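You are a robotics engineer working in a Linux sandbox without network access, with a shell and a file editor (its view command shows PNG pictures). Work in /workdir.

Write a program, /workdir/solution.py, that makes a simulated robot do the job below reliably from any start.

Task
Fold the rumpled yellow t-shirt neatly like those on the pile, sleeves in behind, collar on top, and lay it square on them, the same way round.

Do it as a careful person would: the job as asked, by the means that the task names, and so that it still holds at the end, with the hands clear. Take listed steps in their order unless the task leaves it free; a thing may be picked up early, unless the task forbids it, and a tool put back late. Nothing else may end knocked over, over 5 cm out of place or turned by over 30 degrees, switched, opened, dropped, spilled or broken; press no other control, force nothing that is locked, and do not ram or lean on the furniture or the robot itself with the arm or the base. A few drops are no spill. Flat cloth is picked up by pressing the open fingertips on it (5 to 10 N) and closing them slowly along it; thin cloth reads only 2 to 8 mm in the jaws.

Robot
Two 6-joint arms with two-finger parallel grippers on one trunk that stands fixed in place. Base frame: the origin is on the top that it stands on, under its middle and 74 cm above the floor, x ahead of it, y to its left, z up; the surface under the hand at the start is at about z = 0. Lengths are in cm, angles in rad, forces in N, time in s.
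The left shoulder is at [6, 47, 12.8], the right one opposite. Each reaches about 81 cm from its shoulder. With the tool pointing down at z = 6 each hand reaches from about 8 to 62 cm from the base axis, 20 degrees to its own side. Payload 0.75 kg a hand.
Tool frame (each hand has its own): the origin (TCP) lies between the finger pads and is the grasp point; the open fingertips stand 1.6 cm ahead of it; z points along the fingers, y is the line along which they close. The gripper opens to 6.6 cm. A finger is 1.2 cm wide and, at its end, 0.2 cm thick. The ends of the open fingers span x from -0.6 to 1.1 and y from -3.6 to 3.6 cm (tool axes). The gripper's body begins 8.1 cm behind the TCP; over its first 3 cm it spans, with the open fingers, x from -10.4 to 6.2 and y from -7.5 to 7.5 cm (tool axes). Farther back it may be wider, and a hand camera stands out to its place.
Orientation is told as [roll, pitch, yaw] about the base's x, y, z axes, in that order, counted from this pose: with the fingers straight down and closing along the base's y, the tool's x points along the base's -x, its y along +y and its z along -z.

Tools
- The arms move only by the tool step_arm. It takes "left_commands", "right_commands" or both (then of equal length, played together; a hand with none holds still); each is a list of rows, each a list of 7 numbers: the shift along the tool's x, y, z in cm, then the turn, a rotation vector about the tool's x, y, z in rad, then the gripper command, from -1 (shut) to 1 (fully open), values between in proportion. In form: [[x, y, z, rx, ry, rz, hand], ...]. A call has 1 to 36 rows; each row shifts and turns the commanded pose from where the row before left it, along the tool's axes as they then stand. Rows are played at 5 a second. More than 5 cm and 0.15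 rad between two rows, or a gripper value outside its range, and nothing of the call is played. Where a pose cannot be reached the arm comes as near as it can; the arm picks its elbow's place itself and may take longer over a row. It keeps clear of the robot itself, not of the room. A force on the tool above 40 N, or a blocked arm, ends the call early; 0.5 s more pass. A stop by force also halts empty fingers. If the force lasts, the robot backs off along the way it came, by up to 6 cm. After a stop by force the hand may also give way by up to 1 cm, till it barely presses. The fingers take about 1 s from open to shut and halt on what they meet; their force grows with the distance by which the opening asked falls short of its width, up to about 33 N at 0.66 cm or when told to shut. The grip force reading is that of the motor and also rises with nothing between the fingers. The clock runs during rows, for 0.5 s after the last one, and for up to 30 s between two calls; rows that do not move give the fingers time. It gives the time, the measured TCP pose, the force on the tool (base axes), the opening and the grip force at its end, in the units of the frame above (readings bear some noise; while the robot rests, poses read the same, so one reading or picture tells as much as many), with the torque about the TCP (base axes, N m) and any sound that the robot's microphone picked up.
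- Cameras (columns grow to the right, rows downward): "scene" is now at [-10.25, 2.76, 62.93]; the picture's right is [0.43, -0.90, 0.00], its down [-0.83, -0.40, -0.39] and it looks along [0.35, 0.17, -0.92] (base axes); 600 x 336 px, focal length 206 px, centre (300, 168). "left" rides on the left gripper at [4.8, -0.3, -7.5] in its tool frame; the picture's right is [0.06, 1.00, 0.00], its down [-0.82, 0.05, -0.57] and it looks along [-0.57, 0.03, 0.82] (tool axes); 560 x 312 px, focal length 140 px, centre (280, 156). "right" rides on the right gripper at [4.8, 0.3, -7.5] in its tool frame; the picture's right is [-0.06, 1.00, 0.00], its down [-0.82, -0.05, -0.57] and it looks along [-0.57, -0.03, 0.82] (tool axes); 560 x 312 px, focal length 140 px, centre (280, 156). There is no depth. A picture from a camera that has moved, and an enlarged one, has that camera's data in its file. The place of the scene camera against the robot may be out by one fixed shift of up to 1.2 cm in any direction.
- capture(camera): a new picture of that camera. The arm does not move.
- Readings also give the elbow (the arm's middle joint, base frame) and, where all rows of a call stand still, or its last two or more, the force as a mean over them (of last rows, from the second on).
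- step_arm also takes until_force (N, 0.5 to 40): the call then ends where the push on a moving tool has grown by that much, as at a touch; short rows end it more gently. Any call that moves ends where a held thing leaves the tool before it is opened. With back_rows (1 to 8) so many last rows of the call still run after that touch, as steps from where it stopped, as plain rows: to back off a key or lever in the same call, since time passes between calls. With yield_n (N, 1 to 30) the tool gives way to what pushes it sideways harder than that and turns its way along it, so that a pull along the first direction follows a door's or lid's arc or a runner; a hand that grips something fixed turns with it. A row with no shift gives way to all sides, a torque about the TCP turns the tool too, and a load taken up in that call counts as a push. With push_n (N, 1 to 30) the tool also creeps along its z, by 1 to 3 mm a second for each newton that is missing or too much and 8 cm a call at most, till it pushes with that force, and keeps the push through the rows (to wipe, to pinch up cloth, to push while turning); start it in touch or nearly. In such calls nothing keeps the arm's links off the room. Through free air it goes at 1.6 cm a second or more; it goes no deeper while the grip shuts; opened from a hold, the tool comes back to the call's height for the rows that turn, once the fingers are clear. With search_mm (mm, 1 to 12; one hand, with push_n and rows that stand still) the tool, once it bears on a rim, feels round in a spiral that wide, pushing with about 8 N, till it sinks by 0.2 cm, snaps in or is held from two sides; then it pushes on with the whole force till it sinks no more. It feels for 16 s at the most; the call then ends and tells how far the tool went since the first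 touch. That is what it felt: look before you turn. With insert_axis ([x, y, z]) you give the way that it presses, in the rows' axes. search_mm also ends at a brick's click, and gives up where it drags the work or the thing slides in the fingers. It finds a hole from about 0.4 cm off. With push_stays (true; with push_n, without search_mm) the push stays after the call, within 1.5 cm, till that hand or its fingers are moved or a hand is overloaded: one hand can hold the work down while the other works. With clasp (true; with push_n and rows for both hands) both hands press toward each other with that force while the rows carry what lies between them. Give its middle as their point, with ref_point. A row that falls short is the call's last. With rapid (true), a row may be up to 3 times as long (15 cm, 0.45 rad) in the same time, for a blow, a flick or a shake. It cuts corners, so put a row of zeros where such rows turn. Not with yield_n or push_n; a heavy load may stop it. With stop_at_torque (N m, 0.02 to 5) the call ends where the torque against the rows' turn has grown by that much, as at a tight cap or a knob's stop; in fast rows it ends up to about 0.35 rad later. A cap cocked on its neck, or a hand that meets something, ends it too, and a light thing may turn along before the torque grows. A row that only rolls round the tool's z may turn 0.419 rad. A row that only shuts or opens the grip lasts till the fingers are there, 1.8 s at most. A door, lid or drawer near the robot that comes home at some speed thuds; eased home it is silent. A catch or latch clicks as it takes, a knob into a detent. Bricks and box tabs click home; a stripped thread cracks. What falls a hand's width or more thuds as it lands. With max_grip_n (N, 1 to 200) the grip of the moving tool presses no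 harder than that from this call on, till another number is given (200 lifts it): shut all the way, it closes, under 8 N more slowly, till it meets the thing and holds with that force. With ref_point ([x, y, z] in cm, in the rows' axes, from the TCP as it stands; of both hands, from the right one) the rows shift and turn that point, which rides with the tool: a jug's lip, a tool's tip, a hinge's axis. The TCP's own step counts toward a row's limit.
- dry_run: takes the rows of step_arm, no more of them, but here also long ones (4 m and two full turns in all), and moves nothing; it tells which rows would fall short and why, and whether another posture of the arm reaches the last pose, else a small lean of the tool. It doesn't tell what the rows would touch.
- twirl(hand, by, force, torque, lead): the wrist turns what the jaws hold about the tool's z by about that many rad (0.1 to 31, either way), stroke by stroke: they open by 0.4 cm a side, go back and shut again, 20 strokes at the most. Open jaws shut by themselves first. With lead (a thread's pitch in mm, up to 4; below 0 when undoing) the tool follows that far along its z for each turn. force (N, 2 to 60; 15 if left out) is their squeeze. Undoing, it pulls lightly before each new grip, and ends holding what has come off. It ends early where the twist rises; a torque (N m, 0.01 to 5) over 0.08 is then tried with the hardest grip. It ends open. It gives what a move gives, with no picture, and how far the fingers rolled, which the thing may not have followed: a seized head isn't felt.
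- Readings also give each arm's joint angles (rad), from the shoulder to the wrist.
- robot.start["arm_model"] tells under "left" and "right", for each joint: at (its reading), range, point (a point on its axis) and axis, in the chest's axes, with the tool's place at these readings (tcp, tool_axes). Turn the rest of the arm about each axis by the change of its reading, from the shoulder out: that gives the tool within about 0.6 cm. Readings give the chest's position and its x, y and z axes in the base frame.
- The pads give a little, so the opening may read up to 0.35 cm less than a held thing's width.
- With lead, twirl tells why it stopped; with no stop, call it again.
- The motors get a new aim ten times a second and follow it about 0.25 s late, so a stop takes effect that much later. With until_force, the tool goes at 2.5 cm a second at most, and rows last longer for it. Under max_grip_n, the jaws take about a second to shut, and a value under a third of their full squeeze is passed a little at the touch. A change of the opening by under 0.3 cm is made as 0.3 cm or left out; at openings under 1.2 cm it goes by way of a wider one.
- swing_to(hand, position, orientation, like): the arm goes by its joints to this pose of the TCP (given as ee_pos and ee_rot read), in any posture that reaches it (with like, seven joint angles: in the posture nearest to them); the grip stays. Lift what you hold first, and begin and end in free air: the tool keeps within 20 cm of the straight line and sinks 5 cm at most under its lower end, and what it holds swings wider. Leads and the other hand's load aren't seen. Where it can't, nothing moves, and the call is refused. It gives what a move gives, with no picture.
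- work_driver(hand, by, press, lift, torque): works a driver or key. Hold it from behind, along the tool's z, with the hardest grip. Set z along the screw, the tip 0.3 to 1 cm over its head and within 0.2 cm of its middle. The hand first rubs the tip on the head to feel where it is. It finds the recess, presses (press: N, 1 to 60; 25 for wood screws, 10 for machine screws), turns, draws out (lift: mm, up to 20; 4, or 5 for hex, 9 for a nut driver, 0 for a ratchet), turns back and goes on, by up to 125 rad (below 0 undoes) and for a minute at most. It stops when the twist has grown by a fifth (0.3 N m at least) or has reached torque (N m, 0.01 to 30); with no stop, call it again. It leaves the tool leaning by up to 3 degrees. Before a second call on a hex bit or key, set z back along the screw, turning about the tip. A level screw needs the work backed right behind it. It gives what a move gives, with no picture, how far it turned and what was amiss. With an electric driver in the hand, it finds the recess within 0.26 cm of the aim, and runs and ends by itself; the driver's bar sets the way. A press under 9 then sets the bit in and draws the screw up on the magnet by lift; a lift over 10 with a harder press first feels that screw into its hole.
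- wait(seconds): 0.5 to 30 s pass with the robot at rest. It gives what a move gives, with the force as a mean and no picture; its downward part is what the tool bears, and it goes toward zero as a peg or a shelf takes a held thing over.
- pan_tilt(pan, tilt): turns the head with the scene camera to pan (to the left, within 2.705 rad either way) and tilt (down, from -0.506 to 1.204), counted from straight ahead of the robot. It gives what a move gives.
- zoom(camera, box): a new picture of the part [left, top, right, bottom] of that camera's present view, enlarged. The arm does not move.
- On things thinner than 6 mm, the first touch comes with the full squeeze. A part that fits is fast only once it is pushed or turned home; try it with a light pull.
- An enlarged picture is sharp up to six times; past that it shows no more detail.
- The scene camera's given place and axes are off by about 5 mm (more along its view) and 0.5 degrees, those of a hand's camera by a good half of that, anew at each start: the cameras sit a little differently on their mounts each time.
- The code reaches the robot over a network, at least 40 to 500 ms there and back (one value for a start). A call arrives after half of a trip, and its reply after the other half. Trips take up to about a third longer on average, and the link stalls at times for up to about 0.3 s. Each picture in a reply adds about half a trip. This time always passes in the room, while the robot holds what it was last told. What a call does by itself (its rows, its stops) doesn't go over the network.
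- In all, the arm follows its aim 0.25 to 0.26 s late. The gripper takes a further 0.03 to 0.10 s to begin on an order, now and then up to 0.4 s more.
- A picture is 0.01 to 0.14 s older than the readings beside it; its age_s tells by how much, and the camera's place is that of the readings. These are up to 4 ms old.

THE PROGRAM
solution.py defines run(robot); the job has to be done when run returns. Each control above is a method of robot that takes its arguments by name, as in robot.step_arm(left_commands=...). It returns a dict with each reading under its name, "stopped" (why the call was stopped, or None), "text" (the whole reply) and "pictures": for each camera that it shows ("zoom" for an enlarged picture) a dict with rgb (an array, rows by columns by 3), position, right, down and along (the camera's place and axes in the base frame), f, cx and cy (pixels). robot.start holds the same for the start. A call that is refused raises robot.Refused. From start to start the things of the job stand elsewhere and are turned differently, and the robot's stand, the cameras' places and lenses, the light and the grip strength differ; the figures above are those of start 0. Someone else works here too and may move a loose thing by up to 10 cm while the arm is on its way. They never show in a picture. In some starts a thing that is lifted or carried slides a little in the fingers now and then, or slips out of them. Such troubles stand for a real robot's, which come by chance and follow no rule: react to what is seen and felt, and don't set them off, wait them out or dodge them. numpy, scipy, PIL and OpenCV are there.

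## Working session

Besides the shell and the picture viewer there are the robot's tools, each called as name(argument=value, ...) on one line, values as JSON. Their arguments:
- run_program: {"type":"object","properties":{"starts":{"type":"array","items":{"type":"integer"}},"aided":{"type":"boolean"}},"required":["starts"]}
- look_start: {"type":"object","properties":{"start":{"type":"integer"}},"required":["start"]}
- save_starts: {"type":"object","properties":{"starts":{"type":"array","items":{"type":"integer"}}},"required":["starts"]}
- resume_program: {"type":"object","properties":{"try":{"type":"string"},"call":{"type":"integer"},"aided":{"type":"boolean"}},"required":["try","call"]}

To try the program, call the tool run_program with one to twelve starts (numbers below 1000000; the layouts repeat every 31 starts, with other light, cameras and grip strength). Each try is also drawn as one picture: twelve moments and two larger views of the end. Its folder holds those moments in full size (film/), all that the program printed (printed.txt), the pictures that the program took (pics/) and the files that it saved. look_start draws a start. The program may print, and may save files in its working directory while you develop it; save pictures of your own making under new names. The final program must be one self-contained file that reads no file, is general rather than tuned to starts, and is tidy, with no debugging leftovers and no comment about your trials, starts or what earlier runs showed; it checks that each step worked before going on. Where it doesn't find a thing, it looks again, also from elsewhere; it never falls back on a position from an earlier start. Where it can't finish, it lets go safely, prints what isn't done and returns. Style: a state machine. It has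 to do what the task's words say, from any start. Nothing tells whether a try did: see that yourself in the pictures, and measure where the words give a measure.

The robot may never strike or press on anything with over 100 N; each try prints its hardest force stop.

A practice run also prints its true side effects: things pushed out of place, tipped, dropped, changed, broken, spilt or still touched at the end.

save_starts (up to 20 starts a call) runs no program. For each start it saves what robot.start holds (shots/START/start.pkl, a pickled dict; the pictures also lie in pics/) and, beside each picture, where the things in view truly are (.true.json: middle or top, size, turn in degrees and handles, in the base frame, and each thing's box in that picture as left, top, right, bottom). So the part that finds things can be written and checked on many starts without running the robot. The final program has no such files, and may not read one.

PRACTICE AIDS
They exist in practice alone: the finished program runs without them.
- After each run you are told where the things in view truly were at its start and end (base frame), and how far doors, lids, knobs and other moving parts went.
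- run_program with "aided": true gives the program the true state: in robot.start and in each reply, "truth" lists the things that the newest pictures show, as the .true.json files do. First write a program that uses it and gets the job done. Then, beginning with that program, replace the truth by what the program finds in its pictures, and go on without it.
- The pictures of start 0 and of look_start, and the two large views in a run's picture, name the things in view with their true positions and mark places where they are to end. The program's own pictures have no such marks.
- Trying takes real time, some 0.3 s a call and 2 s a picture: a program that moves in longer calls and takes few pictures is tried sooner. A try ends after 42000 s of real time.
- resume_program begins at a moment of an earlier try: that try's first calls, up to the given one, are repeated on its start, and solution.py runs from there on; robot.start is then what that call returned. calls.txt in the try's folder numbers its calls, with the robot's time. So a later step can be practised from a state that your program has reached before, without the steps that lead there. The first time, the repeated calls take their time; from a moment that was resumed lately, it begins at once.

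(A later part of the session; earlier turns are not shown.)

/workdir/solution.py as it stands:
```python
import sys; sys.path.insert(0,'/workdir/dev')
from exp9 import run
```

```bash
cd /workdir; cat src/i_job.py
```

```text
# ---------------------------------------------------------------- the job

class State(enum.Enum):
    CALIBRATE = "calibrate"
    ASSESS = "assess"
    SHAKE_OUT = "shake_out"
    LAY_BY_SHOULDERS = "lay_by_shoulders"
    LAY_BY_HEM = "lay_by_hem"
    FOLD_FIRST_SIDE = "fold_first_side"
    FOLD_SECOND_SIDE = "fold_second_side"
    LAY_ON_PILE = "lay_on_pile"
    CHECK_PILE = "check_pile"
    RECOVER = "recover"
    DONE = "done"
    GIVE_UP = "give_up"


class Job:
    """The state machine: each state is a method that returns the next one."""

    TIME_LIMIT, MOST_SETBACKS, WORST_PLAN = 600.0, 12, 80.0
    HEAD_POSES = ((Eyes.PAN, Eyes.TILT), (0.6, 1.15), (-0.6, 1.15), (0.0, 0.85))
    FOLD_OPENING, FOLD_MARGIN, STRETCH, SLACK = 3.2, 0.5, 1.4, 0.6
    RELEASE, SWEEP = 1.5, 3.0
    HALF_OPENING, HALF_INSET, HALF_DEPTH = 4.0, 2.0, 23.2

    def __init__(self, robot):
        self.robot = robot
        self.arms = Arms(robot)
        self.hands = Hands(self.arms)
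        self.eyes = Eyes(robot)
        self.survey = self.sight = None
        self.collar = self.hem = self.trunk = self.laid_in = None
        self.folded, self.sides_to_fold = (), ()
        self.last_move = None
        self.shakes = self.lays = self.refolds = self.setbacks = 0

    def run(self):
        state = State.CALIBRATE
        while state not in (State.DONE, State.GIVE_UP):
            try:
                state = getattr(self, state.value)()
            except (Setback, self.robot.Refused) as setback:
                print(f"{state.value}: {setback}")
                self.setbacks += 1
                state = State.RECOVER if self.setbacks <= self.MOST_SETBACKS else State.GIVE_UP
        getattr(self, state.value)()

    # ---- looking

    def calibrate(self):
        """Finds how the scene camera sits by looking at the shut fingertips."""
        eyes, sightings = self.eyes, []
        eyes.turn_head()
        self.hands.go(Hands.REST, dict.fromkeys(SIDES, 0.0))
        backdrop = eyes.capture()
        for x, y, tilt in ((18, 28, 0.6), (45, 25, 0.1)):
            self.hands.go({side: outward(side, (x, y * SIGN[side], 11), tilt) for side in SIDES})
            for side in SIDES:
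                tip, axes = self.arms.pose(side)
                picture = eyes.enlarge(tip, 7)
                pixel = fingertip_pixel(View(picture), backdrop, tip, axes)
                if pixel is not None:
                    sightings.append((picture, tip, pixel))
        if len(sightings) > 1:
            eyes.correction = camera_correction(sightings)[0]
        eyes.calibrated = True
        return State.ASSESS

    def look(self):
        """Finds the pile, the table and the shirt, turning the head elsewhere for what does not show."""
        eyes = self.eyes
        self.hands.park()
        self.sight = None
        for index, head in enumerate(self.HEAD_POSES):
            if index:
                eyes.turn_head(*head)
            eyes.capture()
            eyes.find_pile()
            if eyes.pile is not None:
                if index == 0 or self.survey is None:
                    eyes.table = Table(eyes.overview)
                    self.survey = Survey(eyes)
                self.sight = eyes.find_shirt()
            if self.sight is not None:
                break
        if index:
            eyes.turn_head()
            eyes.capture()
        if eyes.pile is None:
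            raise Setback("the pile is nowhere to be seen")

    def assess(self):
        """Looks at how the shirt lies and chooses the next move."""
        self.look()
        if self.sight is None:
            raise Setback("the shirt is nowhere to be seen")
        state = self._judge_folds() if self.folded else None
        if state is None:
            self.folded = ()
            state = self._judge_spread()
        late = self.arms.reading["time"] > self.TIME_LIMIT
        return State.GIVE_UP if late and state not in (State.FOLD_SECOND_SIDE, State.LAY_ON_PILE) else state

    def _judge_spread(self):
        sight, silhouette = self.sight, self.sight.silhouette
        collar = sight.collar_above_print(10)
        if collar is not None:
            self.trunk = trunk = Trunk(silhouette, collar)
            ease = 1 + 0.4 * max(self.lays - 2, 0)
            rough = max(edge.roughness for edge in (trunk.hem, *trunk.sides.values()))
            if max((LENGTH - trunk.length) / 2.4, (2 * HALF_WIDTH - trunk.width(-31)) / 4.2, rough / 0.8) < ease:
                self.sides_to_fold = (1, -1)
                return State.FOLD_FIRST_SIDE
        error, self.collar = likely_collars(silhouette)[0]
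        collar_shows = error < 0.28 and silhouette.area > 550
        hems = likely_hems(silhouette)
        if self.last_move in (State.LAY_BY_SHOULDERS, State.LAY_BY_HEM):
            expected = self.laid_in.world((0, -LENGTH))
            hems = [(doubt - 5 * (np.linalg.norm(frame.origin - expected) < 9), frame, width) for doubt, frame, width in hems]
        self.hem = min(hems, key=lambda hem: hem[0], default=None)
        hem_shows = self.hem is not None and self.hem[0] < 3.5
        if self.lays < 5 and hem_shows and not (collar_shows and self.last_move is State.LAY_BY_HEM):
            return State.LAY_BY_HEM
        return State.LAY_BY_SHOULDERS if self.lays < 5 and collar_shows else State.SHAKE_OUT

    def _judge_folds(self):
        """The next move for a shirt that has been folded, or None if it has to be spread out again."""
        neck = self.sight.neck(self.laid_in.angle)
        if neck is None:
            return None
        self.trunk = trunk = Trunk(self.sight.silhouette, neck, self.folded)
        open_sides = [way for way in (1, -1) if way not in self.folded]
        if trunk.length < 40 or trunk.hem.roughness > 1.2 or any(
                trunk.sides[way].roughness > 0.9 or abs(trunk.sides[way].slope) > 0.16 for way in open_sides):
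            return None
        faults = {way: max(abs(trunk.reach(way, -5) - CREASE) / 2.1, abs(trunk.sides[way].slope) / 0.085,
                           trunk.sides[way].bulge / 1.3) for way in self.folded}
        worst = max(faults.values())
        if not open_sides:
            worst = max(worst, abs(trunk.width(-10) - 2 * CREASE) / 2.1, (trunk.width(-40) - trunk.width(-5)) / 2.4,
                        abs(trunk.reach(1, -5) - trunk.reach(-1, -5)) / 3.8)
        if worst < 1 + 0.2 * self.refolds:
            return State.FOLD_SECOND_SIDE if open_sides else State.LAY_ON_PILE
        self.refolds += 1
        self.sides_to_fold = open_sides or [min(faults, key=faults.get)]
        return State.FOLD_FIRST_SIDE

    # ---- spreading the shirt out

    def _cheapest(self, options):
        """The option, a tuple of a cost, a plan and more, that is least awkward in all."""
        best = min(options, key=lambda option: option[0] + option[1].cost)
        if best[1].cost > self.WORST_PLAN:
            raise Setback("the hands cannot work there")
        return best[1:]

    def shake_out(self):
        """Hangs the shirt from a corner, takes its lowest corner too and lays it out between the two."""
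        self.last_move, self.lays = State.SHAKE_OUT, 0
        self.shakes += 1
        first, trail = self._draw_trail()
        self.eyes.capture()
        sight = self.eyes.find_shirt()
        if sight is None:
            raise Setback("the trailing shirt does not show")
        cloth = sight.silhouette.grid.points()[sight.silhouette.mask]
        tip = cloth[trail.local(cloth)[:, 1].argmin()]
        inwards = unit(cloth[np.linalg.norm(cloth - tip, axis=1) < 4].mean(0) - tip)
        pinch = Pinch(tip + 2.0 * inwards, heading(inwards) + QUARTER, strictness=1)
        span = min(np.linalg.norm(self.arms.place(first) - pinch.point) + 4, 51)
        second, options = OTHER[first], []
        for way in (1, -1):
            spots = {first: (way * span / 2, 0), second: (-way * span / 2, 0)}
            cost, frame = self.survey.diagonal(spots, first)
            legs = hang_and_lay({first: self.arms.aim[first][0], second: pinch.point},
                                {side: frame.world(spot) for side, spot in spots.items()}, frame.v, DIAGONAL_SLOPE)
            options.append((cost + 8 * (way < 0), Plan(self.eyes.pile, {first: self.arms.aim[first], second: pinch}, legs, 0.3)))
        plan, = self._cheapest(options)
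        self.hands.pinch({second: plan.starts[second]}, 3.2)
        self.hands.carry(plan.legs[0], 4.0, rest=3)
        self.hands.carry(plan.legs[1], 3.5)
        self.hands.let_go(SIDES)
        return State.ASSESS

    def _draw_trail(self):
        """Lifts the shirt by a corner that stands out and draws it over the table; tells the hand and where."""
        silhouette = self.sight.silhouette
        tips = sorted(tips_of(silhouette), key=lambda tip: 0.1 * tip[2] - np.linalg.norm(silhouette.outline[tip[0]] - silhouette.centre))
        if not tips:
            raise Setback("no corner of the shirt shows")
        index, inwards, _ = tips[max(self.shakes - 2, 0) % min(3, len(tips))]
        pinch = Pinch(silhouette.outline[index] + 2.3 * inwards, heading(inwards) + QUARTER, 0.4, 0.7)
        options = []
        for side in SIDES:
            cost, frame = self.survey.trail(side)
            lay = lay_points(frame.origin, frame.v, TRAIL_SLOPE)
            lift = np.array([at_height(pinch.point, 14), at_height((3 * pinch.point + lay[0]) / 4, 38), lay[0]])
            plan = Plan(self.eyes.pile, {side: pinch}, [{side: lift}, {side: lay[1:]}], 0.1)
            options.append((cost + 4 * (side == self.survey.pile_side), plan, side, frame))
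        plan, side, frame = self._cheapest(options)
        self.hands.pinch(plan.starts, 4.0)
        self.hands.carry(plan.legs[0], 4.5, rest=3)
        self.hands.carry(plan.legs[1], 4.0)
        return side, frame

    def lay_by_shoulders(self):
        """Hangs the shirt from its shoulders and lays it down face up."""
        self.last_move = State.LAY_BY_SHOULDERS
        face_up = self.sight.print_area(self.collar, (0, -14), (8, 9)) > 2
        pinches, spots = [], []
        for way in (1, -1):
            seam, inwards = np.array([way * 12.5, -2.8]), unit([-way * 0.45, -1])
            edge = self.sight.silhouette.nearest_edge(self.collar.world(seam))
            edge = self.collar.local(edge) if np.linalg.norm(self.collar.local(edge) - seam) < 2 else seam
            pinches.append(Pinch(self.collar.world(edge + 1.3 * inwards),
                                 self.collar.angle - QUARTER + heading(inwards), strictness=2))
            spots.append((seam + 1.3 * inwards + (0.3 * way, 0)) * (1 if face_up else -1, 1))
        return self._lay_sheet(pinches, spots, 1, face_up)

    def lay_by_hem(self):
        """Hangs the shirt from the corners of its hem and lays it down face up."""
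        self.last_move = State.LAY_BY_HEM
        _, frame, width = self.hem
        face_up = self.sight.print_area(frame, (0, LENGTH - PRINT_DEPTH)) > 10
        half = (np.clip(width, 29, 31) - 4.6) / 2 + 0.4
        pinches = [Pinch(frame.world((way * (width / 2 - 2.3), 1.7)), frame.angle, strictness=3) for way in (1, -1)]
        spots = [(way * half * (1 if face_up else -1), HEM_PINCH) for way in (1, -1)]
        return self._lay_sheet(pinches, spots, -1, face_up)

    def _lay_sheet(self, pinches, spots, way, face_up):
        self.lays += 1
        options = []
        for starts, places in zip(both_ways(*pinches), both_ways(*spots)):
            points = {side: pinch.point for side, pinch in starts.items()}
            cost, frame = self.survey.sheet(places, way)
            cost += pair_cost({side: point[:2] for side, point in points.items()})
            legs = hang_and_lay(points, {side: frame.world(spot) for side, spot in places.items()}, way * frame.v, SHEET_SLOPE)
            options.append((cost, Plan(self.eyes.pile, starts, legs, 0.7), frame))
        plan, self.laid_in = self._cheapest(options)
        self.hands.pinch(plan.starts, 3.2)
        self.hands.carry(plan.legs[0], 4.0, rest=3)
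        self.hands.carry(plan.legs[1], 3.5)
        if face_up:
            self.hands.spread_and_let_go(3.5)
        else:
            self.hands.let_go(SIDES, 3.2)
        return State.ASSESS

    # ---- folding

    def _crease_ends(self, way, top, hem):
        """Where to pinch a crease that lies so far out at the shoulder and at the hem, in the trunk's frame."""
        outline = self.trunk.frame.local(self.sight.silhouette.outline)
        shoulder = np.clip(farthest(outline, 1, 1, [way * top])[0] - 2.0, TOP_PINCH - 1.5, TOP_PINCH + 0.8)
        return np.array([way * top, shoulder]), np.array([way * hem, self.trunk.hem.at(way * hem) + 2.0])

    def fold_first_side(self):
        """Hangs the shirt from the crease of one side and lays it down over that side and its sleeve."""
        trunk, options = self.trunk, []
        for (way, top_hand), (cost, frame) in self.survey.strips.items():
            if way not in self.sides_to_fold:
                continue
            if way in self.folded:
                top, hem = self._crease_ends(way, trunk.reach(way, -5) - 1.2, trunk.reach(way, -40) - 1.2)
            else:
                top, hem = self._crease_ends(way, CREASE + self.FOLD_MARGIN, CREASE + self.FOLD_MARGIN - 0.2)
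            points = {top_hand: trunk.frame.world(top), OTHER[top_hand]: trunk.frame.world(hem)}
            spots = fold_spots(way, top_hand)
            spots[top_hand][1] += self.STRETCH / 2
            spots[OTHER[top_hand]][1] = spots[top_hand][1] - max(np.linalg.norm(top - hem), 36.5) - self.STRETCH
            pinches = {side: Pinch(point, trunk.frame.angle + QUARTER, strictness=8) for side, point in points.items()}
            legs = hang_and_lay({side: pinch.point for side, pinch in pinches.items()},
                                {side: frame.world(spot) for side, spot in spots.items()}, way * frame.u, FIRST_FOLD_SLOPE)
            options.append((cost + pair_cost(points), Plan(self.eyes.pile, pinches, legs, 3.0), way, frame))
        plan, way, frame = self._cheapest(options)
        self.hands.pinch(plan.starts, self.FOLD_OPENING)
        self.last_move, self.folded, self.laid_in = State.FOLD_FIRST_SIDE, (way,), frame
        self.hands.carry(plan.legs[0], 3.5, rest=3)
        self.hands.lay(plan.legs[1], 2.8)
        self.hands.let_go(SIDES, self.RELEASE, self.SWEEP * way * frame.u)
        return State.ASSESS

    def fold_second_side(self):
        """Lifts the other crease just so far that its side swings under, and sets it down again."""
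        trunk, first = self.trunk, self.folded[0]
        way, frame = -first, self.trunk.frame
        top = (3 * CREASE - trunk.reach(first, -5)) / 2
        hem = top - 0.3 + np.clip(trunk.reach(first, -5) - trunk.reach(first, -40), -2, 2)
        ends = self._crease_ends(way, top + self.FOLD_MARGIN, hem + self.FOLD_MARGIN)
        shifts = [np.array([-way * self.SLACK, end * 0.4 * self.STRETCH]) for end in (1, -1)]
        options = []
        for spots, shift in zip(both_ways(*ends), both_ways(*shifts)):
            points = {side: frame.world(spot) for side, spot in spots.items()}
            pinches = {side: Pinch(point, frame.angle + QUARTER, strictness=8) for side, point in points.items()}
            legs = [{side: lay_points(frame.world(spots[side] + shift[side]), way * frame.u, profile) for side in SIDES}
                    for profile in (SECOND_FOLD_RISE, SECOND_FOLD_SLOPE)]
            options.append((pair_cost(points), Plan(self.eyes.pile, pinches, legs, 3.0)))
        plan, = self._cheapest(options)
        self.hands.pinch(plan.starts, self.FOLD_OPENING)
        self.last_move, self.folded, self.laid_in = State.FOLD_SECOND_SIDE, (first, way), frame
        self.hands.carry(plan.legs[0], 2.8, rest=2)
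        self.hands.lay(plan.legs[1], 2.5)
        self.hands.let_go(SIDES, self.RELEASE, self.SWEEP * way * frame.u)
        return State.ASSESS

    def lay_on_pile(self):
        """Lifts the strip by its middle, so that it folds in half, and lays it on the pile with the collar on top."""
        trunk, frame, edge_of = self.trunk, self.trunk.frame, self.survey.edge_of
        level = trunk.top - self.HALF_DEPTH
        spots = {side: np.array([way * (trunk.reach(way, level) - self.HALF_INSET), level]) for side, way in edge_of.items()}
        held = {side: spots[side] + (0.4 * way, 0) for side, way in edge_of.items()}
        middle = (trunk.reach(1, level) - trunk.reach(-1, level)) / 2
        ends = {side: np.array([held[side][0] - middle, 0.9 - Pile.HALF_SIZE[1]]) for side in SIDES}
        rise = {side: lay_points(frame.world(held[side]), -frame.v, HALF_FOLD_RISE) for side in SIDES}

        def legs_to_pile():
            lay = onto_pile(self.eyes.pile, ends)
            over = lift_points({side: rise[side][-1] for side in SIDES}, {side: lay[side][0] for side in SIDES})
            return [over, {side: lay[side][1:] for side in SIDES}]

        pinches = {side: Pinch(frame.world(spot), frame.angle, 0.5, 8) for side, spot in spots.items()}
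        plan, = self._cheapest([(0, Plan(self.eyes.pile, pinches, [rise] + legs_to_pile(), 4.0))])
        self.hands.pinch(plan.starts, self.HALF_OPENING)
        self.last_move = State.LAY_ON_PILE
        self.hands.carry(plan.legs[0], 2.5)
        planned_for = self.eyes.pile
        self.eyes.capture()
        self.eyes.find_pile()
        if np.abs(self.eyes.pile.corners() - planned_for.corners()).max() > 2.5:
            plan, = self._cheapest([(0, Plan(self.eyes.pile, dict(self.arms.aim), legs_to_pile(), 4.0))])
        else:
            self.eyes.pile = planned_for
        self.hands.carry(plan.legs[-2], 2.8, rest=3)
        self.hands.lay(plan.legs[-1], 2.2, exact=2)
        self.hands.let_go(SIDES, self.RELEASE + 0.5, -self.SWEEP * self.eyes.pile.frame.v)
        return State.CHECK_PILE

    def check_pile(self):
        self.hands.park()
        return State.DONE

    # ---- ending

    def _free_hands(self):
        """Sets down what hangs from the hands, opens them and takes them to their rest."""
        arms = self.arms
        arms.resync()
        holding = [side for side in SIDES if arms.holds_cloth(side) and arms.place(side)[2] > 17]
        spot = self.survey.floor.middle if self.survey is not None else None
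        keeper = min(holding, key=lambda side: reach_cost(side, spot), default=None)
        for side in sorted(SIDES, key=lambda side: side == keeper):
            if side == keeper:
                self.hands.go({side: outward(side, at_height(spot, max(arms.place(side)[2], 30)), 0.5)})
                arms.move({side: [(at_height(spot, 9), None)]})
            self.hands.let_go([side])
            arms.move({side: [(at_height(arms.aim[side][0], max(arms.aim[side][0][2], 18)), None)]})
            arms.swing(side, *Hands.REST[side])

    def recover(self):
        self._free_hands()
        return State.ASSESS if self.eyes.calibrated else State.CALIBRATE

    def done(self):
        print("The shirt lies folded on the pile.")

    def give_up(self):
        try:
            if any(self.arms.holds_cloth(side) for side in SIDES):
                self._free_hands()
        except (Setback, self.robot.Refused) as setback:
            print(f"The hands could not be cleared: {setback}")
        print("Not done: the shirt does not lie neatly folded on the pile.")


def run(robot):
    Job(robot).run()
```

```bash
cd /workdir; cat dev/layer.py dev/puppet.py dev/variants.py dev/fake.py dev/build.py; ls /workdir/scenes 2>/dev/null; ls shots
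```

```text
# ================================================================ development layer
import os, re, sys, time, traceback
np.set_printoptions(precision=1, suppress=True, linewidth=220)


class Spy:
    def __init__(S, r): S.r = r; S.start = r.start; S.Refused = r.Refused; S.n = 0; S.t = r.start.get('time', 0); S.last = None; S.slow = 0
    def __getattr__(S, k):
        f = getattr(S.r, k)
        def g(**a):
            t = time.time(); o = f(**a); S.n += 1; dt = time.time() - t
            if dt > 330: print('   SLOW', S.n, k, '%.1f s sim %.0f s real' % (o.get('time', S.t) - S.t, dt), flush=True)
            S.t = o.get('time', S.t)
            if k in ('step_arm', 'swing_to'):
                S.last = o; extra = [l for l in o.get('text', '').split('\n') if not re.match(r'(time|left_|right_|chest|head|left joints|right joints)', l)]
                if extra: print('   TEXT', S.n, ' / '.join(extra)[:330], flush=True)
            return o
        return g


class Canvas:
    def __init__(S, view, frame, half=32, ppc=7, z=0.4):
        S.f = frame; S.half = half; S.ppc = ppc; t = (np.arange(2 * half * ppc) + .5) / ppc - half
        S.im = view.sample(view.rgb, at_height(S.f.world(np.stack(np.meshgrid(t, -t), -1)), z))[..., ::-1].copy()
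    def px(S, p): l = S.f.local(p); return np.round(np.stack([l[..., 0] + S.half, S.half - l[..., 1]], -1) * S.ppc - .5).astype(np.int32)
    def dot(S, p, col, r=3):
        for q in np.atleast_2d(S.px(np.array(p))): cv2.circle(S.im, tuple(map(int, q)), r, col, -1)


class DevHands(Hands):
    def _press_and_shut(S, points, depth):
        a = S.arms; L = []; flush = a.flush
        def logged(): flush(); L.append({s: (a.place(s) - p, a.lag(s)[2], a.reading[s + '_ft_force'][2]) for s, p in points.items()})
        L.append({s: (a.place(s) - p, a.lag(s)[2], a.reading[s + '_ft_force'][2]) for s, p in points.items()}); a.flush = logged; t = S.job.robot.t
        try: super()._press_and_shut(points, depth)
        finally: a.flush = flush
        for s, p in points.items():
            print('     press %s r=%.0f tilt=%.0f' % (s[0], np.linalg.norm((p - SHOULDER[s])[:2]), np.degrees(np.linalg.norm(lean_of(a.aim[s][1])))), ' > '.join('z%.1f lag%.1f F%.0f' % (l[s][0][2] + p[2], l[s][1], l[s][2]) for l in L), 'err', L[-1][s][0][:2], 'w=%.2f' % a.width(s), '%.1fs' % (S.job.robot.t - t), flush=True)
            S.job.dots.append((a.place(s), (0, 0, 255)))
    def carry(S, leg, speed, rest=0):
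        super().carry(leg, speed, rest); a = S.arms; j = S.job
        if j.V.get('verbose'): print('     carry', j.clock(), ' | '.join('%s %s lag%s w%.2f q%s' % (s[0], a.place(s), a.lag(s), a.width(s), np.array(a.reading[s + '_joint angles'])[[0, 1, 3, 4, 5, 6]]) for s in leg))
        if rest and j.last_move is State.LAY_ON_PILE and not j.puppet: j.snap('above', (a.place('left') + a.place('right')) / 2 - 11 * UP, 18, [OTHER[j.survey.pile_side], j.survey.pile_side])
    def lay(S, leg, speed, exact=1):
        super().lay(leg, speed, exact); a = S.arms; j = S.job
        print('     laid', j.clock(), ' | '.join('%s err%s w%.2f' % (s[0], a.place(s) - leg[s][-1][0], a.width(s)) for s in leg), flush=True); j.dots = j.dots[-2:] * (j.last_move is State.FOLD_SECOND_SIDE) + [(a.place(s), (255, 0, 0)) for s in leg]
        if j.last_move is State.LAY_ON_PILE and not j.puppet: j.snap('onpile')


class Dev(Job):
    def __init__(S, robot, V, puppet=None):
        super().__init__(Spy(robot)); S.V = V; S.hands = DevHands(S.arms); S.hands.job = S; S.t0 = time.time(); S.k = 0; S.dots = []; S.puppet = puppet
        for k, v in V.items():
            for o in (S, S.hands):
                if hasattr(o, k): setattr(o, k, v)
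            if k in globals(): globals()[k] = np.array(v) if isinstance(v, list) else v
        for st in State: setattr(S, st.value, S.wrap(st, getattr(S, st.value)))
    def clock(S): return '[%d] %.0fs/%.0f' % (S.robot.n, S.robot.t, time.time() - S.t0)
    def wrap(S, st, f):
        def g():
            if st is not State.ASSESS: print(S.clock(), st.name, flush=True)
            try: r = f()
            except (Setback, S.robot.Refused):
                a = S.arms; print('   SETBACK', S.clock(), ' | '.join('%s %s w%.2f q%s' % (s[0], a.place(s), a.width(s), np.array(a.reading[s + '_joint angles'])[[0, 1, 3, 4, 5, 6]]) for s in SIDES), flush=True)
                if not S.puppet: S.snap('setback')
                raise
            if S.puppet: S.puppet.after(st, S)
            return r
        return g
    def save(S, tag, im): S.k += 1; cv2.imwrite(f'd{S.k:02d}_{tag}.png', im)
    def snap(S, tag, pt=None, m=20, hands=()):
        e = S.eyes
        if pt is None: S.save(tag, S.robot.capture(camera='scene')['pictures']['scene']['rgb'][:, 130:470, ::-1].copy())
        else: S.save(tag, e.enlarge(np.array([pt + m * UP * .7, pt - m * UP * .7]), m * .6)['rgb'][:, 132:468, ::-1].copy())
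        for s in hands: S.save(tag + '_' + s, S.robot.capture(camera=s)['pictures'][s]['rgb'][:, 100:460, ::-1].copy())
    def calibrate(S):
        if S.puppet: S.eyes.turn_head(); S.hands.go(Hands.REST, dict.fromkeys(SIDES, 0.0)); S.eyes.calibrated = True; return State.ASSESS
        r = super().calibrate(); print('   cal', [round(float(x), 4) for x in S.eyes.correction]); return r
    def _cheapest(S, options):
        best = min(options, key=lambda o: o[0] + o[1].cost); p = best[1]
        print('   plan', [(round(float(o[0]), 1), round(o[1].cost, 1)) for o in options], [(x.world((0, -21)).round().tolist(), round(math.degrees(x.angle))) if isinstance(x, Frame) else x for x in best[2:]],
              {s[0]: [(round(math.degrees(yaw_of(R))), round(math.degrees(np.linalg.norm(lean_of(R))))) for _, R in [p.starts[s]] + [l[s][-1] for l in p.legs]] for s in p.starts}, flush=True)
        S.plan = p
        if S.puppet: S.puppet.planned(S, best)
        return super()._cheapest(options)
    def _draw_trail(S):
        r = super()._draw_trail()
        if S.puppet: S.puppet.trail(*r)
        return r
    def assess(S):
        S.trunk = None; folded = S.folded; first = S.survey is None; r = super().assess(); s = S.sight; t = S.trunk
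        if first: print('   pile', S.eyes.pile.frame.origin, '%.0f' % math.degrees(S.eyes.pile.frame.angle), 'strips', {f'{k[0]}{k[1][0]}': (round(c, 1), F.world((0, -21)).round().tolist(), round(math.degrees(F.angle))) for k, (c, F) in S.survey.strips.items()})
        o = '%s look area %.0f print %.0f' % (S.clock(), s.silhouette.area, len(s.print) / 36)
        if not S.folded: o += ' collar %.2f hems %s' % (likely_collars(s.silhouette)[0][0], [round(h[0], 1) for h in likely_hems(s.silhouette)[:2]])
        if t: o += ' | folded %s len %.1f top %.1f hem(r %.2f s %.2f) ' % (folded, t.length, t.top, t.hem.roughness, t.hem.slope) + ' '.join('side%d(%.1f..%.1f r %.2f b %.1f)' % (w, t.reach(w, -5), t.reach(w, -40), e.roughness, e.bulge) for w, e in t.sides.items()) + ' print %s' % t.frame.local(s.print_middle)
        print(o, flush=True)
        if t:
            C = Canvas(s.view, t.frame.moved((0, -21)), 26, 9, .8)
            for u in (-9.45, 9.45): C.dot(t.frame.world([(u, v) for v in range(-44, 3, 3)]), (255, 255, 255), 1)
            C.dot(t.frame.origin, (0, 255, 0), 2)
        else: C = Canvas(s.view, Frame(s.silhouette.centre, 0))
        for p, c in S.dots[-4:]: C.dot(p[:2], c)
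        S.dots = []; S.save('look_' + r.value, C.im); return r
    def check_pile(S):
        r = super().check_pile()
        if not S.puppet:
            e = S.eyes; e.capture(); Pf = e.pile.frame; v = e.close_up(at_height(Pf.origin, 7), 17); C = Canvas(v, Pf, 20, 11, 8); C.dot(resampled(e.pile.corners()[:4, :2], 1.5), (0, 0, 255), 1); S.save('end', C.im)
            print('   END pile', [round(float(x), 2) for x in (*Pf.origin, Pf.angle)], r)
        return r
    def done(S):
        super().done()
        if not S.puppet:
            s = S.survey.pile_side; q = at_height(S.eyes.pile.frame.origin, 7); S.hands.go({s: outward(s, q + at_height(10 * unit((SHOULDER[s] - q)[:2]), 9), .9)})
            S.save('side', S.robot.capture(camera=s)['pictures'][s]['rgb'][:, 124:436, ::-1].copy()); S.hands.park()


def run(robot):
    out = sys.stdout; sys.stdout = open('log.txt', 'w'); no = int((re.findall(r'start(\d+)', os.getcwd()) or [0])[-1]); V = {**BASE, **VAR.get(no % 31, {})}; print(VAR.get(no % 31))
    puppet = Puppet(robot, True, V) if V.get('air') else None; job = Dev(puppet or robot, V, puppet)
    try: job.run()
    except Exception: traceback.print_exc(file=sys.stdout); print('CRASH', job.clock())
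    print('FINISHED', job.clock(), 'setbacks', job.setbacks); sys.stdout.flush(); sys.stdout = out


class Puppet:
    """Paints a make-believe shirt into the pictures and lifts low poses clear of the real one."""
    def __init__(S, r, air, V):
        S.r = r; S.air = air; S.V = V; S.Refused = r.Refused; S.shape = None; S.mark = None; S.cmd = {}; S.shut = {}; S.start = S.fix(dict(r.start)); S.heap = None
        for s in SIDES: S.sync(s, S.start)
    def up(S, p): return p + UP * 9 * np.clip(1 - p[2] / 25, 0, 1) * S.air
    def down(S, p): return p - UP * 9 * np.clip(1 - (p[2] - 9) / 16, 0, 1) * S.air
    def axes(S, o, s): return Rotation.from_euler('xyz', o[s + '_ee_rot']).as_matrix() @ TOOL_DOWN
    def sync(S, s, o): S.cmd[s] = np.array(o[s + '_ee_pos'], float), S.axes(o, s)
    def fix(S, o):
        for s in SIDES:
            if s + '_ee_pos' in o: o[s + '_ee_pos'] = S.down(np.array(o[s + '_ee_pos'], float)).tolist()
            if S.shut.get(s) and s + '_grip_width' in o: o[s + '_grip_width'] = .3
        return o
    def pan_tilt(S, **k): return S.fix(S.r.pan_tilt(**k))
    def wait(S, **k):
        o = S.fix(S.r.wait(**k))
        for s in SIDES: S.sync(s, o)
        return o
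    def swing_to(S, **k):
        o = S.fix(S.r.swing_to(**k)); S.cmd[k['hand']] = np.array(k['position']), Rotation.from_euler('xyz', k['orientation']).as_matrix() @ TOOL_DOWN; return o
    def step_arm(S, **k):
        for s in SIDES:
            rows = []
            for r in k.get(s + '_commands', []):
                p, R = S.cmd[s]; q = p + R @ r[:3]; d = R.T @ (S.up(q) - S.up(p)); rows.append([*d.tolist(), *r[3:]]); S.cmd[s] = q, R @ turn(r[3:6]); S.shut[s] = r[6] == -1
            if rows: k[s + '_commands'] = rows
        return S.fix(S.r.step_arm(**k))
    def paint(S, p):
        p = dict(p); v = View(p); im = v.rgb.copy()
        if S.shape is not None:
            m = widened(yellow(im) & ~v.covered_by(S.pile.corners(1.2)), 9) & ~v.covered_by(S.pile.corners(1.2)); ring = widened(m, 15) & ~m & ~v.covered_by(S.pile.corners(1.2))
            if m.any(): im[widened(m, 9) & ~v.covered_by(S.pile.corners(1.2))] = np.median(im[ring], 0)
            for poly in S.shape: cv2.fillPoly(im, [np.round(16 * (v.pixel(at_height(poly, .5)) - .5)).astype(np.int32)], (220, 170, 50), cv2.LINE_AA, 4)
            if S.mark is not None: cv2.fillPoly(im, [v.pixel(at_height(S.mark + 4.4 * direction(np.linspace(0, 6.28, 30)), .5)).astype(np.int32)], (200, 60, 120))
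        p['rgb'] = im; return p
    def capture(S, **k): o = S.fix(S.r.capture(**k)); o['pictures'] = {c: S.paint(p) for c, p in o['pictures'].items()}; return o
    def zoom(S, **k): o = S.fix(S.r.zoom(**k)); o['pictures'] = {c: S.paint(p) for c, p in o['pictures'].items()}; return o
    def planned(S, job, best): S.pile = job.eyes.pile
    def trail(S, side, F): S.first = side; S.mark = None; S.shape = [F.world([(-1, 0), (1, 0), (7, -25), (5, -41), (0, -45), (-7, -30)])]
    def after(S, st, job):
        G = job.laid_in; O = resampled(OUTLINE, .4)
        if st is State.SHAKE_OUT:
            e = {s: job.plan.legs[-1][s][-1][0][:2] for s in SIDES}; a, b = e[S.first], e[OTHER[S.first]]; back = unit(job.plan.legs[-1][S.first][0][0][:2] - a)
            g = 1 if np.cross(at_height(b - a, 0), at_height(back, 0))[2] > 0 else -1; c, h = np.array([-23. * g, -12]), np.array([13.5 * g, -41.5])
            F = Frame((0, 0), heading(b - a) - heading(Frame((0, 0), 0).world(h - c))); F = Frame((a + b) / 2 - F.world((c + h) / 2), F.angle); W = F.world(O); d = (W - a) @ back
            S.shape = [W - np.minimum(d, 0)[:, None] * back, W - (np.maximum(d, 0) + 2 * np.minimum(d, 0))[:, None] * back]; S.mark = F.world((0, -12)) if g > 0 else None; S.flip = g < 0
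        elif st in (State.LAY_BY_SHOULDERS, State.LAY_BY_HEM):
            if st is State.LAY_BY_SHOULDERS and (S.flip or S.V.get('hem')): O[:, 1] = np.minimum(O[:, 1], -4)
            S.shape = [G.world(O)]; S.mark = G.world((0, -14.6))
        elif st in (State.FOLD_FIRST_SIDE, State.FOLD_SECOND_SIDE):
            for w in job.folded: O[:, 0] = w * np.minimum(w * O[:, 0], 9.45)
            S.shape = [G.world(O)]; S.mark = G.world((0, -14.6))
        elif st is State.LAY_ON_PILE: S.shape = []; S.mark = None


BASE = dict(air=1, verbose=1, TIME_LIMIT=260, MOST_SETBACKS=3)
VAR = {}
# kinematic stand-in robot for smoke tests: replays given pictures
import sys,pickle,numpy as np,cv2,json,glob; sys.path.insert(0,'/workdir/dev')
from sol import *
def scene(s):
    f=glob.glob(f'/workdir/runs/006_start{s}/D.pkl')
    if f: return pickle.load(open(f[0],'rb'))['scene']
    f=f'/workdir/scenes/{s}.png'; d=json.load(open(f[:-4]+'.json')); d['rgb']=cv2.imread(f)[...,::-1].copy(); return d
class Fake:
    class Refused(Exception): pass
    def __init__(S,s):
        S.start=pickle.load(open(f'/workdir/shots/{s}/start.pkl','rb')); S.P=scene(s); S.R={k:v for k,v in S.start.items() if k not in('pictures','text')}; S.t=0
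    def out(S,**k): return {**S.R,'time':S.t,'stopped':None,'text':'time',**k}
    def pan_tilt(S,pan,tilt): return S.out()
    def wait(S,seconds): return S.out()
    def swing_to(S,hand,position,orientation,like=None): S.R[hand+'_ee_pos']=position; S.R[hand+'_ee_rot']=orientation; return S.out()
    def capture(S,camera): return S.out(pictures={camera:dict(S.P)})
    def zoom(S,camera,box):
        p=dict(S.P); k=min(600/(box[2]-box[0]),336/(box[3]-box[1])); c=np.array([box[0]+box[2],box[1]+box[3]])/2; t=np.array([300,168])-k*c
        p['rgb']=cv2.warpAffine(p['rgb'],np.array([[k,0,t[0]],[0,k,t[1]]]),(600,336)); p['f']*=k; p['cx']=p['cx']*k+t[0]; p['cy']=p['cy']*k+t[1]
        return S.out(pictures={'zoom':p})
    def step_arm(S,**k):
        for s in SIDES:
            rows=k.get(s+'_commands')
            if not rows: continue
            assert len(rows)<=36
            p=np.array(S.R[s+'_ee_pos'],float); R=Rotation.from_euler('xyz',S.R[s+'_ee_rot']).as_matrix()@TOOL_DOWN
            for r in rows:
                assert np.linalg.norm(r[:3])<=5 and np.linalg.norm(r[3:6])<=.15 and -1<=r[6]<=1,r
                p=p+R@r[:3]; R=R@turn(r[3:6]); sp=arm_posture(s,p+R@FINGERTIP,R)[0]; assert sp<59.8,(s,p,sp)
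            S.R[s+'_ee_pos']=p.tolist(); S.R[s+'_ee_rot']=Rotation.from_matrix(R@TOOL_DOWN).as_euler('xyz').tolist(); S.R[s+'_grip_width']=max(.3,(rows[-1][6]+1)*3.3); n=len(rows)
        S.t+=n*.2+.7; return S.out()
if __name__=='__main__':
    import devsol as D,os,time
    for s in sys.argv[1].split(','):
        os.makedirs(f'/workdir/runs/fake_start{s}',exist_ok=True); os.chdir(f'/workdir/runs/fake_start{s}'); os.system('rm -f d*.png')
        V={**D.BASE,'verbose':0,**eval(sys.argv[2] if len(sys.argv)>2 else '{}')}; p=D.Puppet(Fake(int(s)),False,V); j=D.Dev(p,V,p); print('=====',s); j.run()
import glob,sys
s=''.join(open(f).read() for f in sorted(glob.glob('/workdir/src/*.py')))
open('/workdir/dev/sol.py','w').write(s)
d=s+''.join(open('/workdir/dev/'+f).read() for f in('layer.py','puppet.py','variants.py'))
open('/workdir/dev/devsol.py','w').write(d)
if 'dev' in sys.argv: open('/workdir/solution.py','w').write(d)
if 'final' in sys.argv: open('/workdir/solution.py','w').write(s)
0
1
10
11
12
13
14
15
16
17
18
19
2
20
21
22
23
24
25
26
27
28
29
3
30
4
5
6
7
8
9
```

```bash
cd /workdir; python dev/build.py; for s in 0 1 10 13; do timeout 500 python dev/fake.py $s 2>&1 | grep -v "press \|laid " | cut -c1-330; done
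```

```text
===== 0
[0] 0s/0 CALIBRATE
   pile [23.4 -8.4] -0 strips {'1l': (47.0, [53.0, -5.0], 90), '1r': (48.9, [32.0, 19.0], -98), '-1l': (25.3, [28.0, 22.0], 15), '-1r': (37.3, [36.0, 21.0], -68)}
[4] 2s/1 look area 378 print 0 collar 0.30 hems [49.4, 57.5]
[4] 2s/1 SHAKE_OUT
   plan [(2.0, 0.3), (12.8, 18.4)] ['left', ([38.0, 19.0], 15)] {'l': [(-56, 0), (-62, 60), (-48, 24)]}
   plan [(13.9, 2.5), (19.1, 1.3)] [] {'l': [(-48, 24), (1, 84), (-13, 24)], 'r': [(20, 35), (64, 72), (49, 24)]}
[21] 38s/2 look area 989 print 62 collar 0.15 hems [17.5, 19.1] | folded () len 39.8 top 2.4 hem(r 4.47 s 0.44) side-1(20.6..0.1 r 0.96 b 3.4) side1(24.2..-0.3 r 1.62 b 3.0) print [ -4.  -11.4]
[21] 38s/2 LAY_BY_SHOULDERS
   plan [(105.9, 836.4), (30.3, 4.2)] [([30.0, 18.0], 7)] {'l': [(-26, 15), (-52, 24), (-40, 12)], 'r': [(45, 50), (39, 60), (47, 48)]}
[32] 62s/3 look area 1430 print 63 collar 0.13 hems [0.9, 16.7] | folded () len 43.5 top 0.7 hem(r 0.05 s 0.01) side-1(15.3..14.7 r 0.04 b 0.1) side1(18.2..14.2 r 0.09 b 0.1) print [  0.3 -14.8]
[32] 62s/3 FOLD_FIRST_SIDE
   plan [(47.1, 2.1), (56.3, 7.1), (38.7, 15.6), (215.4, 1343.1)] [1, ([53.0, -5.0], 90)] {'l': [(-170, 10), (-74, 24), (-65, 36)], 'r': [(5, 0), (83, 12), (75, 24)]}
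[43] 86s/5 look area 1064 print 62 collar 0.16 hems [6.7, 11.6] | folded (1,) len 43.3 top 0.9 hem(r 0.06 s 0.05) side-1(11.6..11.2 r 0.93 b 2.1) side1(9.8..11.5 r 0.00 b 0.0) print [  0.8 -14.7]
[43] 86s/5 LAY_BY_SHOULDERS
   plan [(8.5, 6.4), (139.4, 880.2)] [([34.0, 21.0], 150)] {'l': [(-70, 50), (-12, 84), (-14, 12)], 'r': [(29, 50), (87, 84), (89, 36)]}
[53] 109s/6 look area 1465 print 62 collar 0.16 hems [0.4, 11.3] | folded () len 43.5 top 0.6 hem(r 0.03 s -0.01) side-1(15.5..15.3 r 0.59 b 0.1) side1(15.4..15.4 r 0.03 b 0.1) print [  0.  -14.8]
[53] 109s/6 FOLD_FIRST_SIDE
   plan [(160.5, 707.3), (246.3, 1353.1), (25.9, 9.2), (44.0, 10.8)] [-1, ([28.0, 22.0], 15)] {'l': [(-28, 0), (-162, 84), (-157, 12)], 'r': [(0, 40), (-67, 24), (-39, 48)]}
[64] 135s/8 look area 1148 print 63 | folded (-1,) len 43.5 top 0.7 hem(r 0.04 s -0.00) side-1(9.6..9.7 r 0.04 b 0.1) side1(15.4..15.3 r 0.20 b 0.1) print [ -0.  -14.8]
[64] 135s/8 FOLD_SECOND_SIDE
   plan [(0.0, 1.0), (29.0, 1111.9)] [] {'l': [(14, 0), (13, 0), (10, 0)], 'r': [(15, 0), (21, 60), (21, 12)]}
[75] 156s/9 look area 833 print 63 | folded (-1, 1) len 43.5 top 0.6 hem(r 0.05 s 0.00) side-1(9.6..9.5 r 0.04 b 0.1) side1(9.5..9.5 r 0.03 b 0.1) print [  0.  -14.8]
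[75] 156s/9 LAY_ON_PILE
   plan [(0.0, 2.2)] [] {'l': [(-75, 30), (-74, 36), (-88, 48), (-91, 36)], 'r': [(100, 35), (101, 72), (85, 48), (87, 36)]}
[84] 177s/10 CHECK_PILE
[86] 183s/10 DONE
The shirt lies folded on the pile.
===== 1
[0] 0s/0 CALIBRATE
   pile [11.2 22.1] -164 strips {'1l': (21.3, [21.0, -7.0], 90), '1r': (19.5, [12.0, -11.0], -112), '-1l': (27.6, [7.0, -9.0], 90), '-1r': (16.0, [21.0, -13.0], -112)}
[4] 1s/0 look area 348 print 0 collar 0.30 hems [46.6]
[4] 1s/0 SHAKE_OUT
   plan [(23.5, 61.5), (2.9, 0.8)] ['right', ([21.0, -20.0], -75)] {'r': [(12, 5), (39, 96), (34, 24)]}
   plan [(18.2, 0.2), (23.6, 0.3)] [] {'r': [(34, 24), (40, 12), (40, 0)], 'l': [(-84, 0), (-92, 0), (-80, 0)]}
[21] 36s/2 look area 1071 print 62 collar 0.15 hems [16.6, 18.7] | folded () len 41.3 top 2.1 hem(r 3.39 s -1.29) side-1(26.1..1.1 r 0.07 b 0.2) side1(14.6..5.0 r 1.23 b 4.6) print [ -3.2 -11.7]
[21] 36s/2 LAY_BY_SHOULDERS
   plan [(748.3, 2767.1), (1330.2, 12203.5)] [([18.0, 39.0], -165)] {'l': [(-80, 15), (-67, 36), (-59, 24)], 'r': [(-26, 0), (-33, 96), (-49, 36)]}
   SETBACK [21] 36s/2 l [33. 47. 24.] w3.50 q[ 0.  -0.   1.4 -0.   1.8 -0. ] | r [ 33. -47.  24.] w3.50 q[ 0.2 -0.2  1.6 -0.   1.8  0.2]
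lay_by_shoulders: the hands cannot work there
[21] 36s/2 RECOVER
Traceback (most recent call last):
  File "/workdir/dev/fake.py", line 36, in <module>
    V={**D.BASE,'verbose':0,**eval(sys.argv[2] if len(sys.argv)>2 else '{}')}; p=D.Puppet(Fake(int(s)),False,V); j=D.Dev(p,V,p); print('=====',s); j.run()
                                                                                                                                                   ~~~~~^^
  File "/workdir/dev/devsol.py", line 1182, in run
    state = getattr(self, state.value)()
  File "/workdir/dev/devsol.py", line 1581, in g
    try: r = f()
             ~^^
  File "/workdir/dev/devsol.py", line 1610, in assess
    S.trunk = None; folded = S.folded; first = S.survey is None; r = super().assess(); s = S.sight; t = S.trunk
                                                                     ~~~~~~~~~~~~~~^^
  File "/workdir/dev/devsol.py", line 1241, in assess
    state = self._judge_spread()
  File "/workdir/dev/devsol.py", line 1259, in _judge_spread
    expected = self.laid_in.world((0, -LENGTH))
               ^^^^^^^^^^^^^^^^^^
AttributeError: 'NoneType' object has no attribute 'world'
===== 10
[0] 0s/0 CALIBRATE
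   pile [20.2 16.6] -153 strips {'1l': (31.2, [30.0, -13.0], 82), '1r': (31.3, [14.0, -16.0], -105), '-1l': (44.9, [13.0, -13.0], 75), '-1r': (28.2, [19.0, -17.0], -105)}
[4] 1s/1 look area 338 print 0 collar 0.28 hems [51.9]
[4] 1s/1 SHAKE_OUT
   plan [(13.8, 66.6), (1.7, 0.6)] ['right', ([25.0, -28.0], -75)] {'r': [(145, 0), (104, 84), (47, 36)]}
   plan [(21.1, 2.2), (39.4, 0.7)] [] {'r': [(47, 36), (69, 24), (53, 24)], 'l': [(-91, 5), (-46, 84), (-44, 24)]}
[23] 41s/2 look area 1023 print 62 collar 0.14 hems [16.4, 18.4] | folded () len 40.3 top 2.2 hem(r 3.70 s -0.39) side-1(9.9..4.8 r 1.77 b 5.7) side1(14.7..3.7 r 2.05 b 5.9) print [ -3.7 -11.6]
[23] 41s/2 LAY_BY_SHOULDERS
   plan [(128.0, 83.2), (85.2, 2.4)] [([18.0, -24.0], -7)] {'l': [(-105, 45), (-65, 84), (-69, 48)], 'r': [(10, 15), (47, 24), (27, 12)]}
[35] 68s/3 look area 1469 print 63 collar 0.15 hems [0.1, 16.7] | folded () len 43.4 top 0.6 hem(r 0.04 s -0.00) side-1(15.2..15.4 r 0.05 b 0.1) side1(15.8..15.4 r 0.04 b 0.1) print [  0.  -14.8]
[35] 68s/3 FOLD_FIRST_SIDE
   plan [(676.5, 2955.2), (198.7, 302.4), (174.1, 8.5), (352.9, 50.7)] [-1, ([-2.0, 11.0], 112)] {'l': [(-44, 45), (35, 12), (4, 0)], 'r': [(1, 50), (125, 60), (128, 12)]}
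[46] 94s/4 look area 976 print 62 collar 0.16 hems [10.1, 13.5] | folded (-1,) len 43.5 top 1.0 hem(r 0.03 s -0.05) side-1(10.0..11.8 r 0.04 b 0.1) side1(-3.7..13.8 r 1.62 b 2.1) print [ -0.9 -14.7]
[46] 94s/5 LAY_BY_SHOULDERS
   plan [(167.5, 15.2), (82.5, 279.9)] [([4.0, -8.0], 172)] {'l': [(179, 15), (-114, 60), (-103, 24)], 'r': [(95, 50), (-177, 48), (170, 12)]}
[59] 126s/6 look area 1434 print 62 collar 0.14 hems [0.9, 17.5] | folded () len 43.5 top 0.8 hem(r 0.07 s 0.02) side-1(15.2..14.7 r 0.02 b 0.0) side1(10.6..15.3 r 1.71 b 2.6) print [  0.3 -14.7]
[59] 126s/6 LAY_BY_HEM
   plan [(11.8, 1.3), (46.5, 270.2)] [([5.0, -8.0], 165)] {'l': [(-71, 5), (-77, 60), (-70, 12)], 'r': [(80, 15), (82, 48), (78, 12)]}
[70] 149s/7 look area 1451 print 63 collar 0.15 hems [0.8, 17.1] | folded () len 43.5 top 0.7 hem(r 0.04 s 0.01) side-1(15.2..15.2 r 0.03 b 0.1) side1(8.7..16.2 r 0.76 b 1.7) print [  0.2 -14.8]
[70] 149s/7 FOLD_FIRST_SIDE
   plan [(30.9, 1.7), (126.0, 6.3), (161.9, 9.7), (35.2, 9.6)] [1, ([30.0, -13.0], 82)] {'l': [(-15, 50), (-98, 60), (-96, 24)], 'r': [(163, 0), (77, 12), (76, 0)]}
[81] 174s/8 look area 1136 print 62 | folded (1,) len 43.3 top 0.8 hem(r 0.03 s 0.02) side-1(15.9..15.2 r 0.04 b 0.1) side1(8.9..9.7 r 0.05 b 0.1) print [ -0.4 -14.7]
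[81] 174s/8 FOLD_SECOND_SIDE
   plan [(2.1, 0.9), (96.7, 1556.3)] [] {'l': [(-84, 15), (-76, 24), (-73, 12)], 'r': [(82, 0), (80, 0), (79, 0)]}
[91] 192s/9 look area 817 print 62 | folded (1, -1) len 43.3 top 0.8 hem(r 0.03 s 0.00) side-1(10.3..10.4 r 0.03 b 0.1) side1(8.6..8.6 r 0.05 b 0.1) print [ -0.8 -14.6]
[91] 192s/9 LAY_ON_PILE
   plan [(0.0, 39.4)] [] {'l': [(-104, 50), (-106, 72), (9, 48), (7, 24)], 'r': [(-11, 30), (-11, 36), (109, 48), (101, 48)]}
[101] 214s/10 CHECK_PILE
[103] 220s/10 DONE
The shirt lies folded on the pile.
===== 13
[0] 0s/0 CALIBRATE
   pile [ 28.  -31.6] 35 strips {'1l': (1.5, [32.0, 4.0], 38), '1r': (2.7, [18.0, 2.0], -60), '-1l': (4.0, [25.0, 11.0], 68), '-1r': (3.1, [23.0, 10.0], -60)}
[4] 3s/1 look area 358 print 0 collar 0.32 hems [48.4, 56.8]
[4] 3s/1 SHAKE_OUT
   plan [(0.3, 0.3), (4.9, 0.5)] ['left', ([37.0, 16.0], 38)] {'l': [(-77, 10), (-70, 84), (-45, 36)]}
   plan [(0.8, 0.4), (8.3, 0.4)] [] {'l': [(-45, 36), (-18, 48), (-19, 12)], 'r': [(29, 0), (61, 24), (65, 12)]}
[21] 38s/2 look area 1071 print 62 collar 0.14 hems [16.2, 18.8] | folded () len 41.2 top 2.1 hem(r 3.37 s -1.27) side-1(26.0..1.1 r 0.06 b 0.2) side1(14.7..5.0 r 1.47 b 4.9) print [ -3.2 -11.8]
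[21] 38s/2 LAY_BY_SHOULDERS
   plan [(126.6, 771.4), (2.4, 0.8)] [([30.0, 10.0], 7)] {'l': [(-44, 10), (-53, 24), (-40, 12)], 'r': [(79, 35), (64, 48), (58, 24)]}
[32] 62s/4 look area 1470 print 62 collar 0.15 hems [0.1, 17.1] | folded () len 43.4 top 0.6 hem(r 0.04 s -0.00) side-1(15.1..15.4 r 0.02 b 0.0) side1(15.6..15.4 r 0.03 b 0.0) print [  0.1 -14.8]
[32] 62s/4 FOLD_FIRST_SIDE
   plan [(1.8, 1.4), (3.8, 2.4), (6.5, 7.7), (74.1, 357.4)] [1, ([32.0, 4.0], 38)] {'l': [(4, 35), (24, 24), (15, 24)], 'r': [(8, 0), (43, 72), (44, 12)]}
[43] 85s/5 look area 1151 print 63 | folded (1,) len 43.5 top 0.7 hem(r 0.03 s 0.00) side-1(15.5..15.3 r 0.03 b 0.1) side1(9.5..9.6 r 0.04 b 0.1) print [ -0.  -14.7]
[43] 85s/5 FOLD_SECOND_SIDE
   plan [(0.0, 0.7), (54.7, 299.1)] [] {'l': [(35, 0), (30, 36), (31, 12)], 'r': [(40, 0), (43, 0), (40, 0)]}
[53] 104s/6 look area 831 print 62 | folded (1, -1) len 43.5 top 0.6 hem(r 0.02 s 0.00) side-1(9.6..9.6 r 0.03 b 0.1) side1(9.5..9.4 r 0.03 b 0.1) print [ -0.1 -14.8]
[53] 104s/6 LAY_ON_PILE
   plan [(0.0, 9.7)] [] {'l': [(-56, 30), (-62, 36), (-77, 72), (-93, 72)], 'r': [(-49, 10), (-43, 60), (-35, 36), (-31, 12)]}
[61] 124s/7 CHECK_PILE
[63] 130s/7 DONE
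The shirt lies folded on the pile.
```

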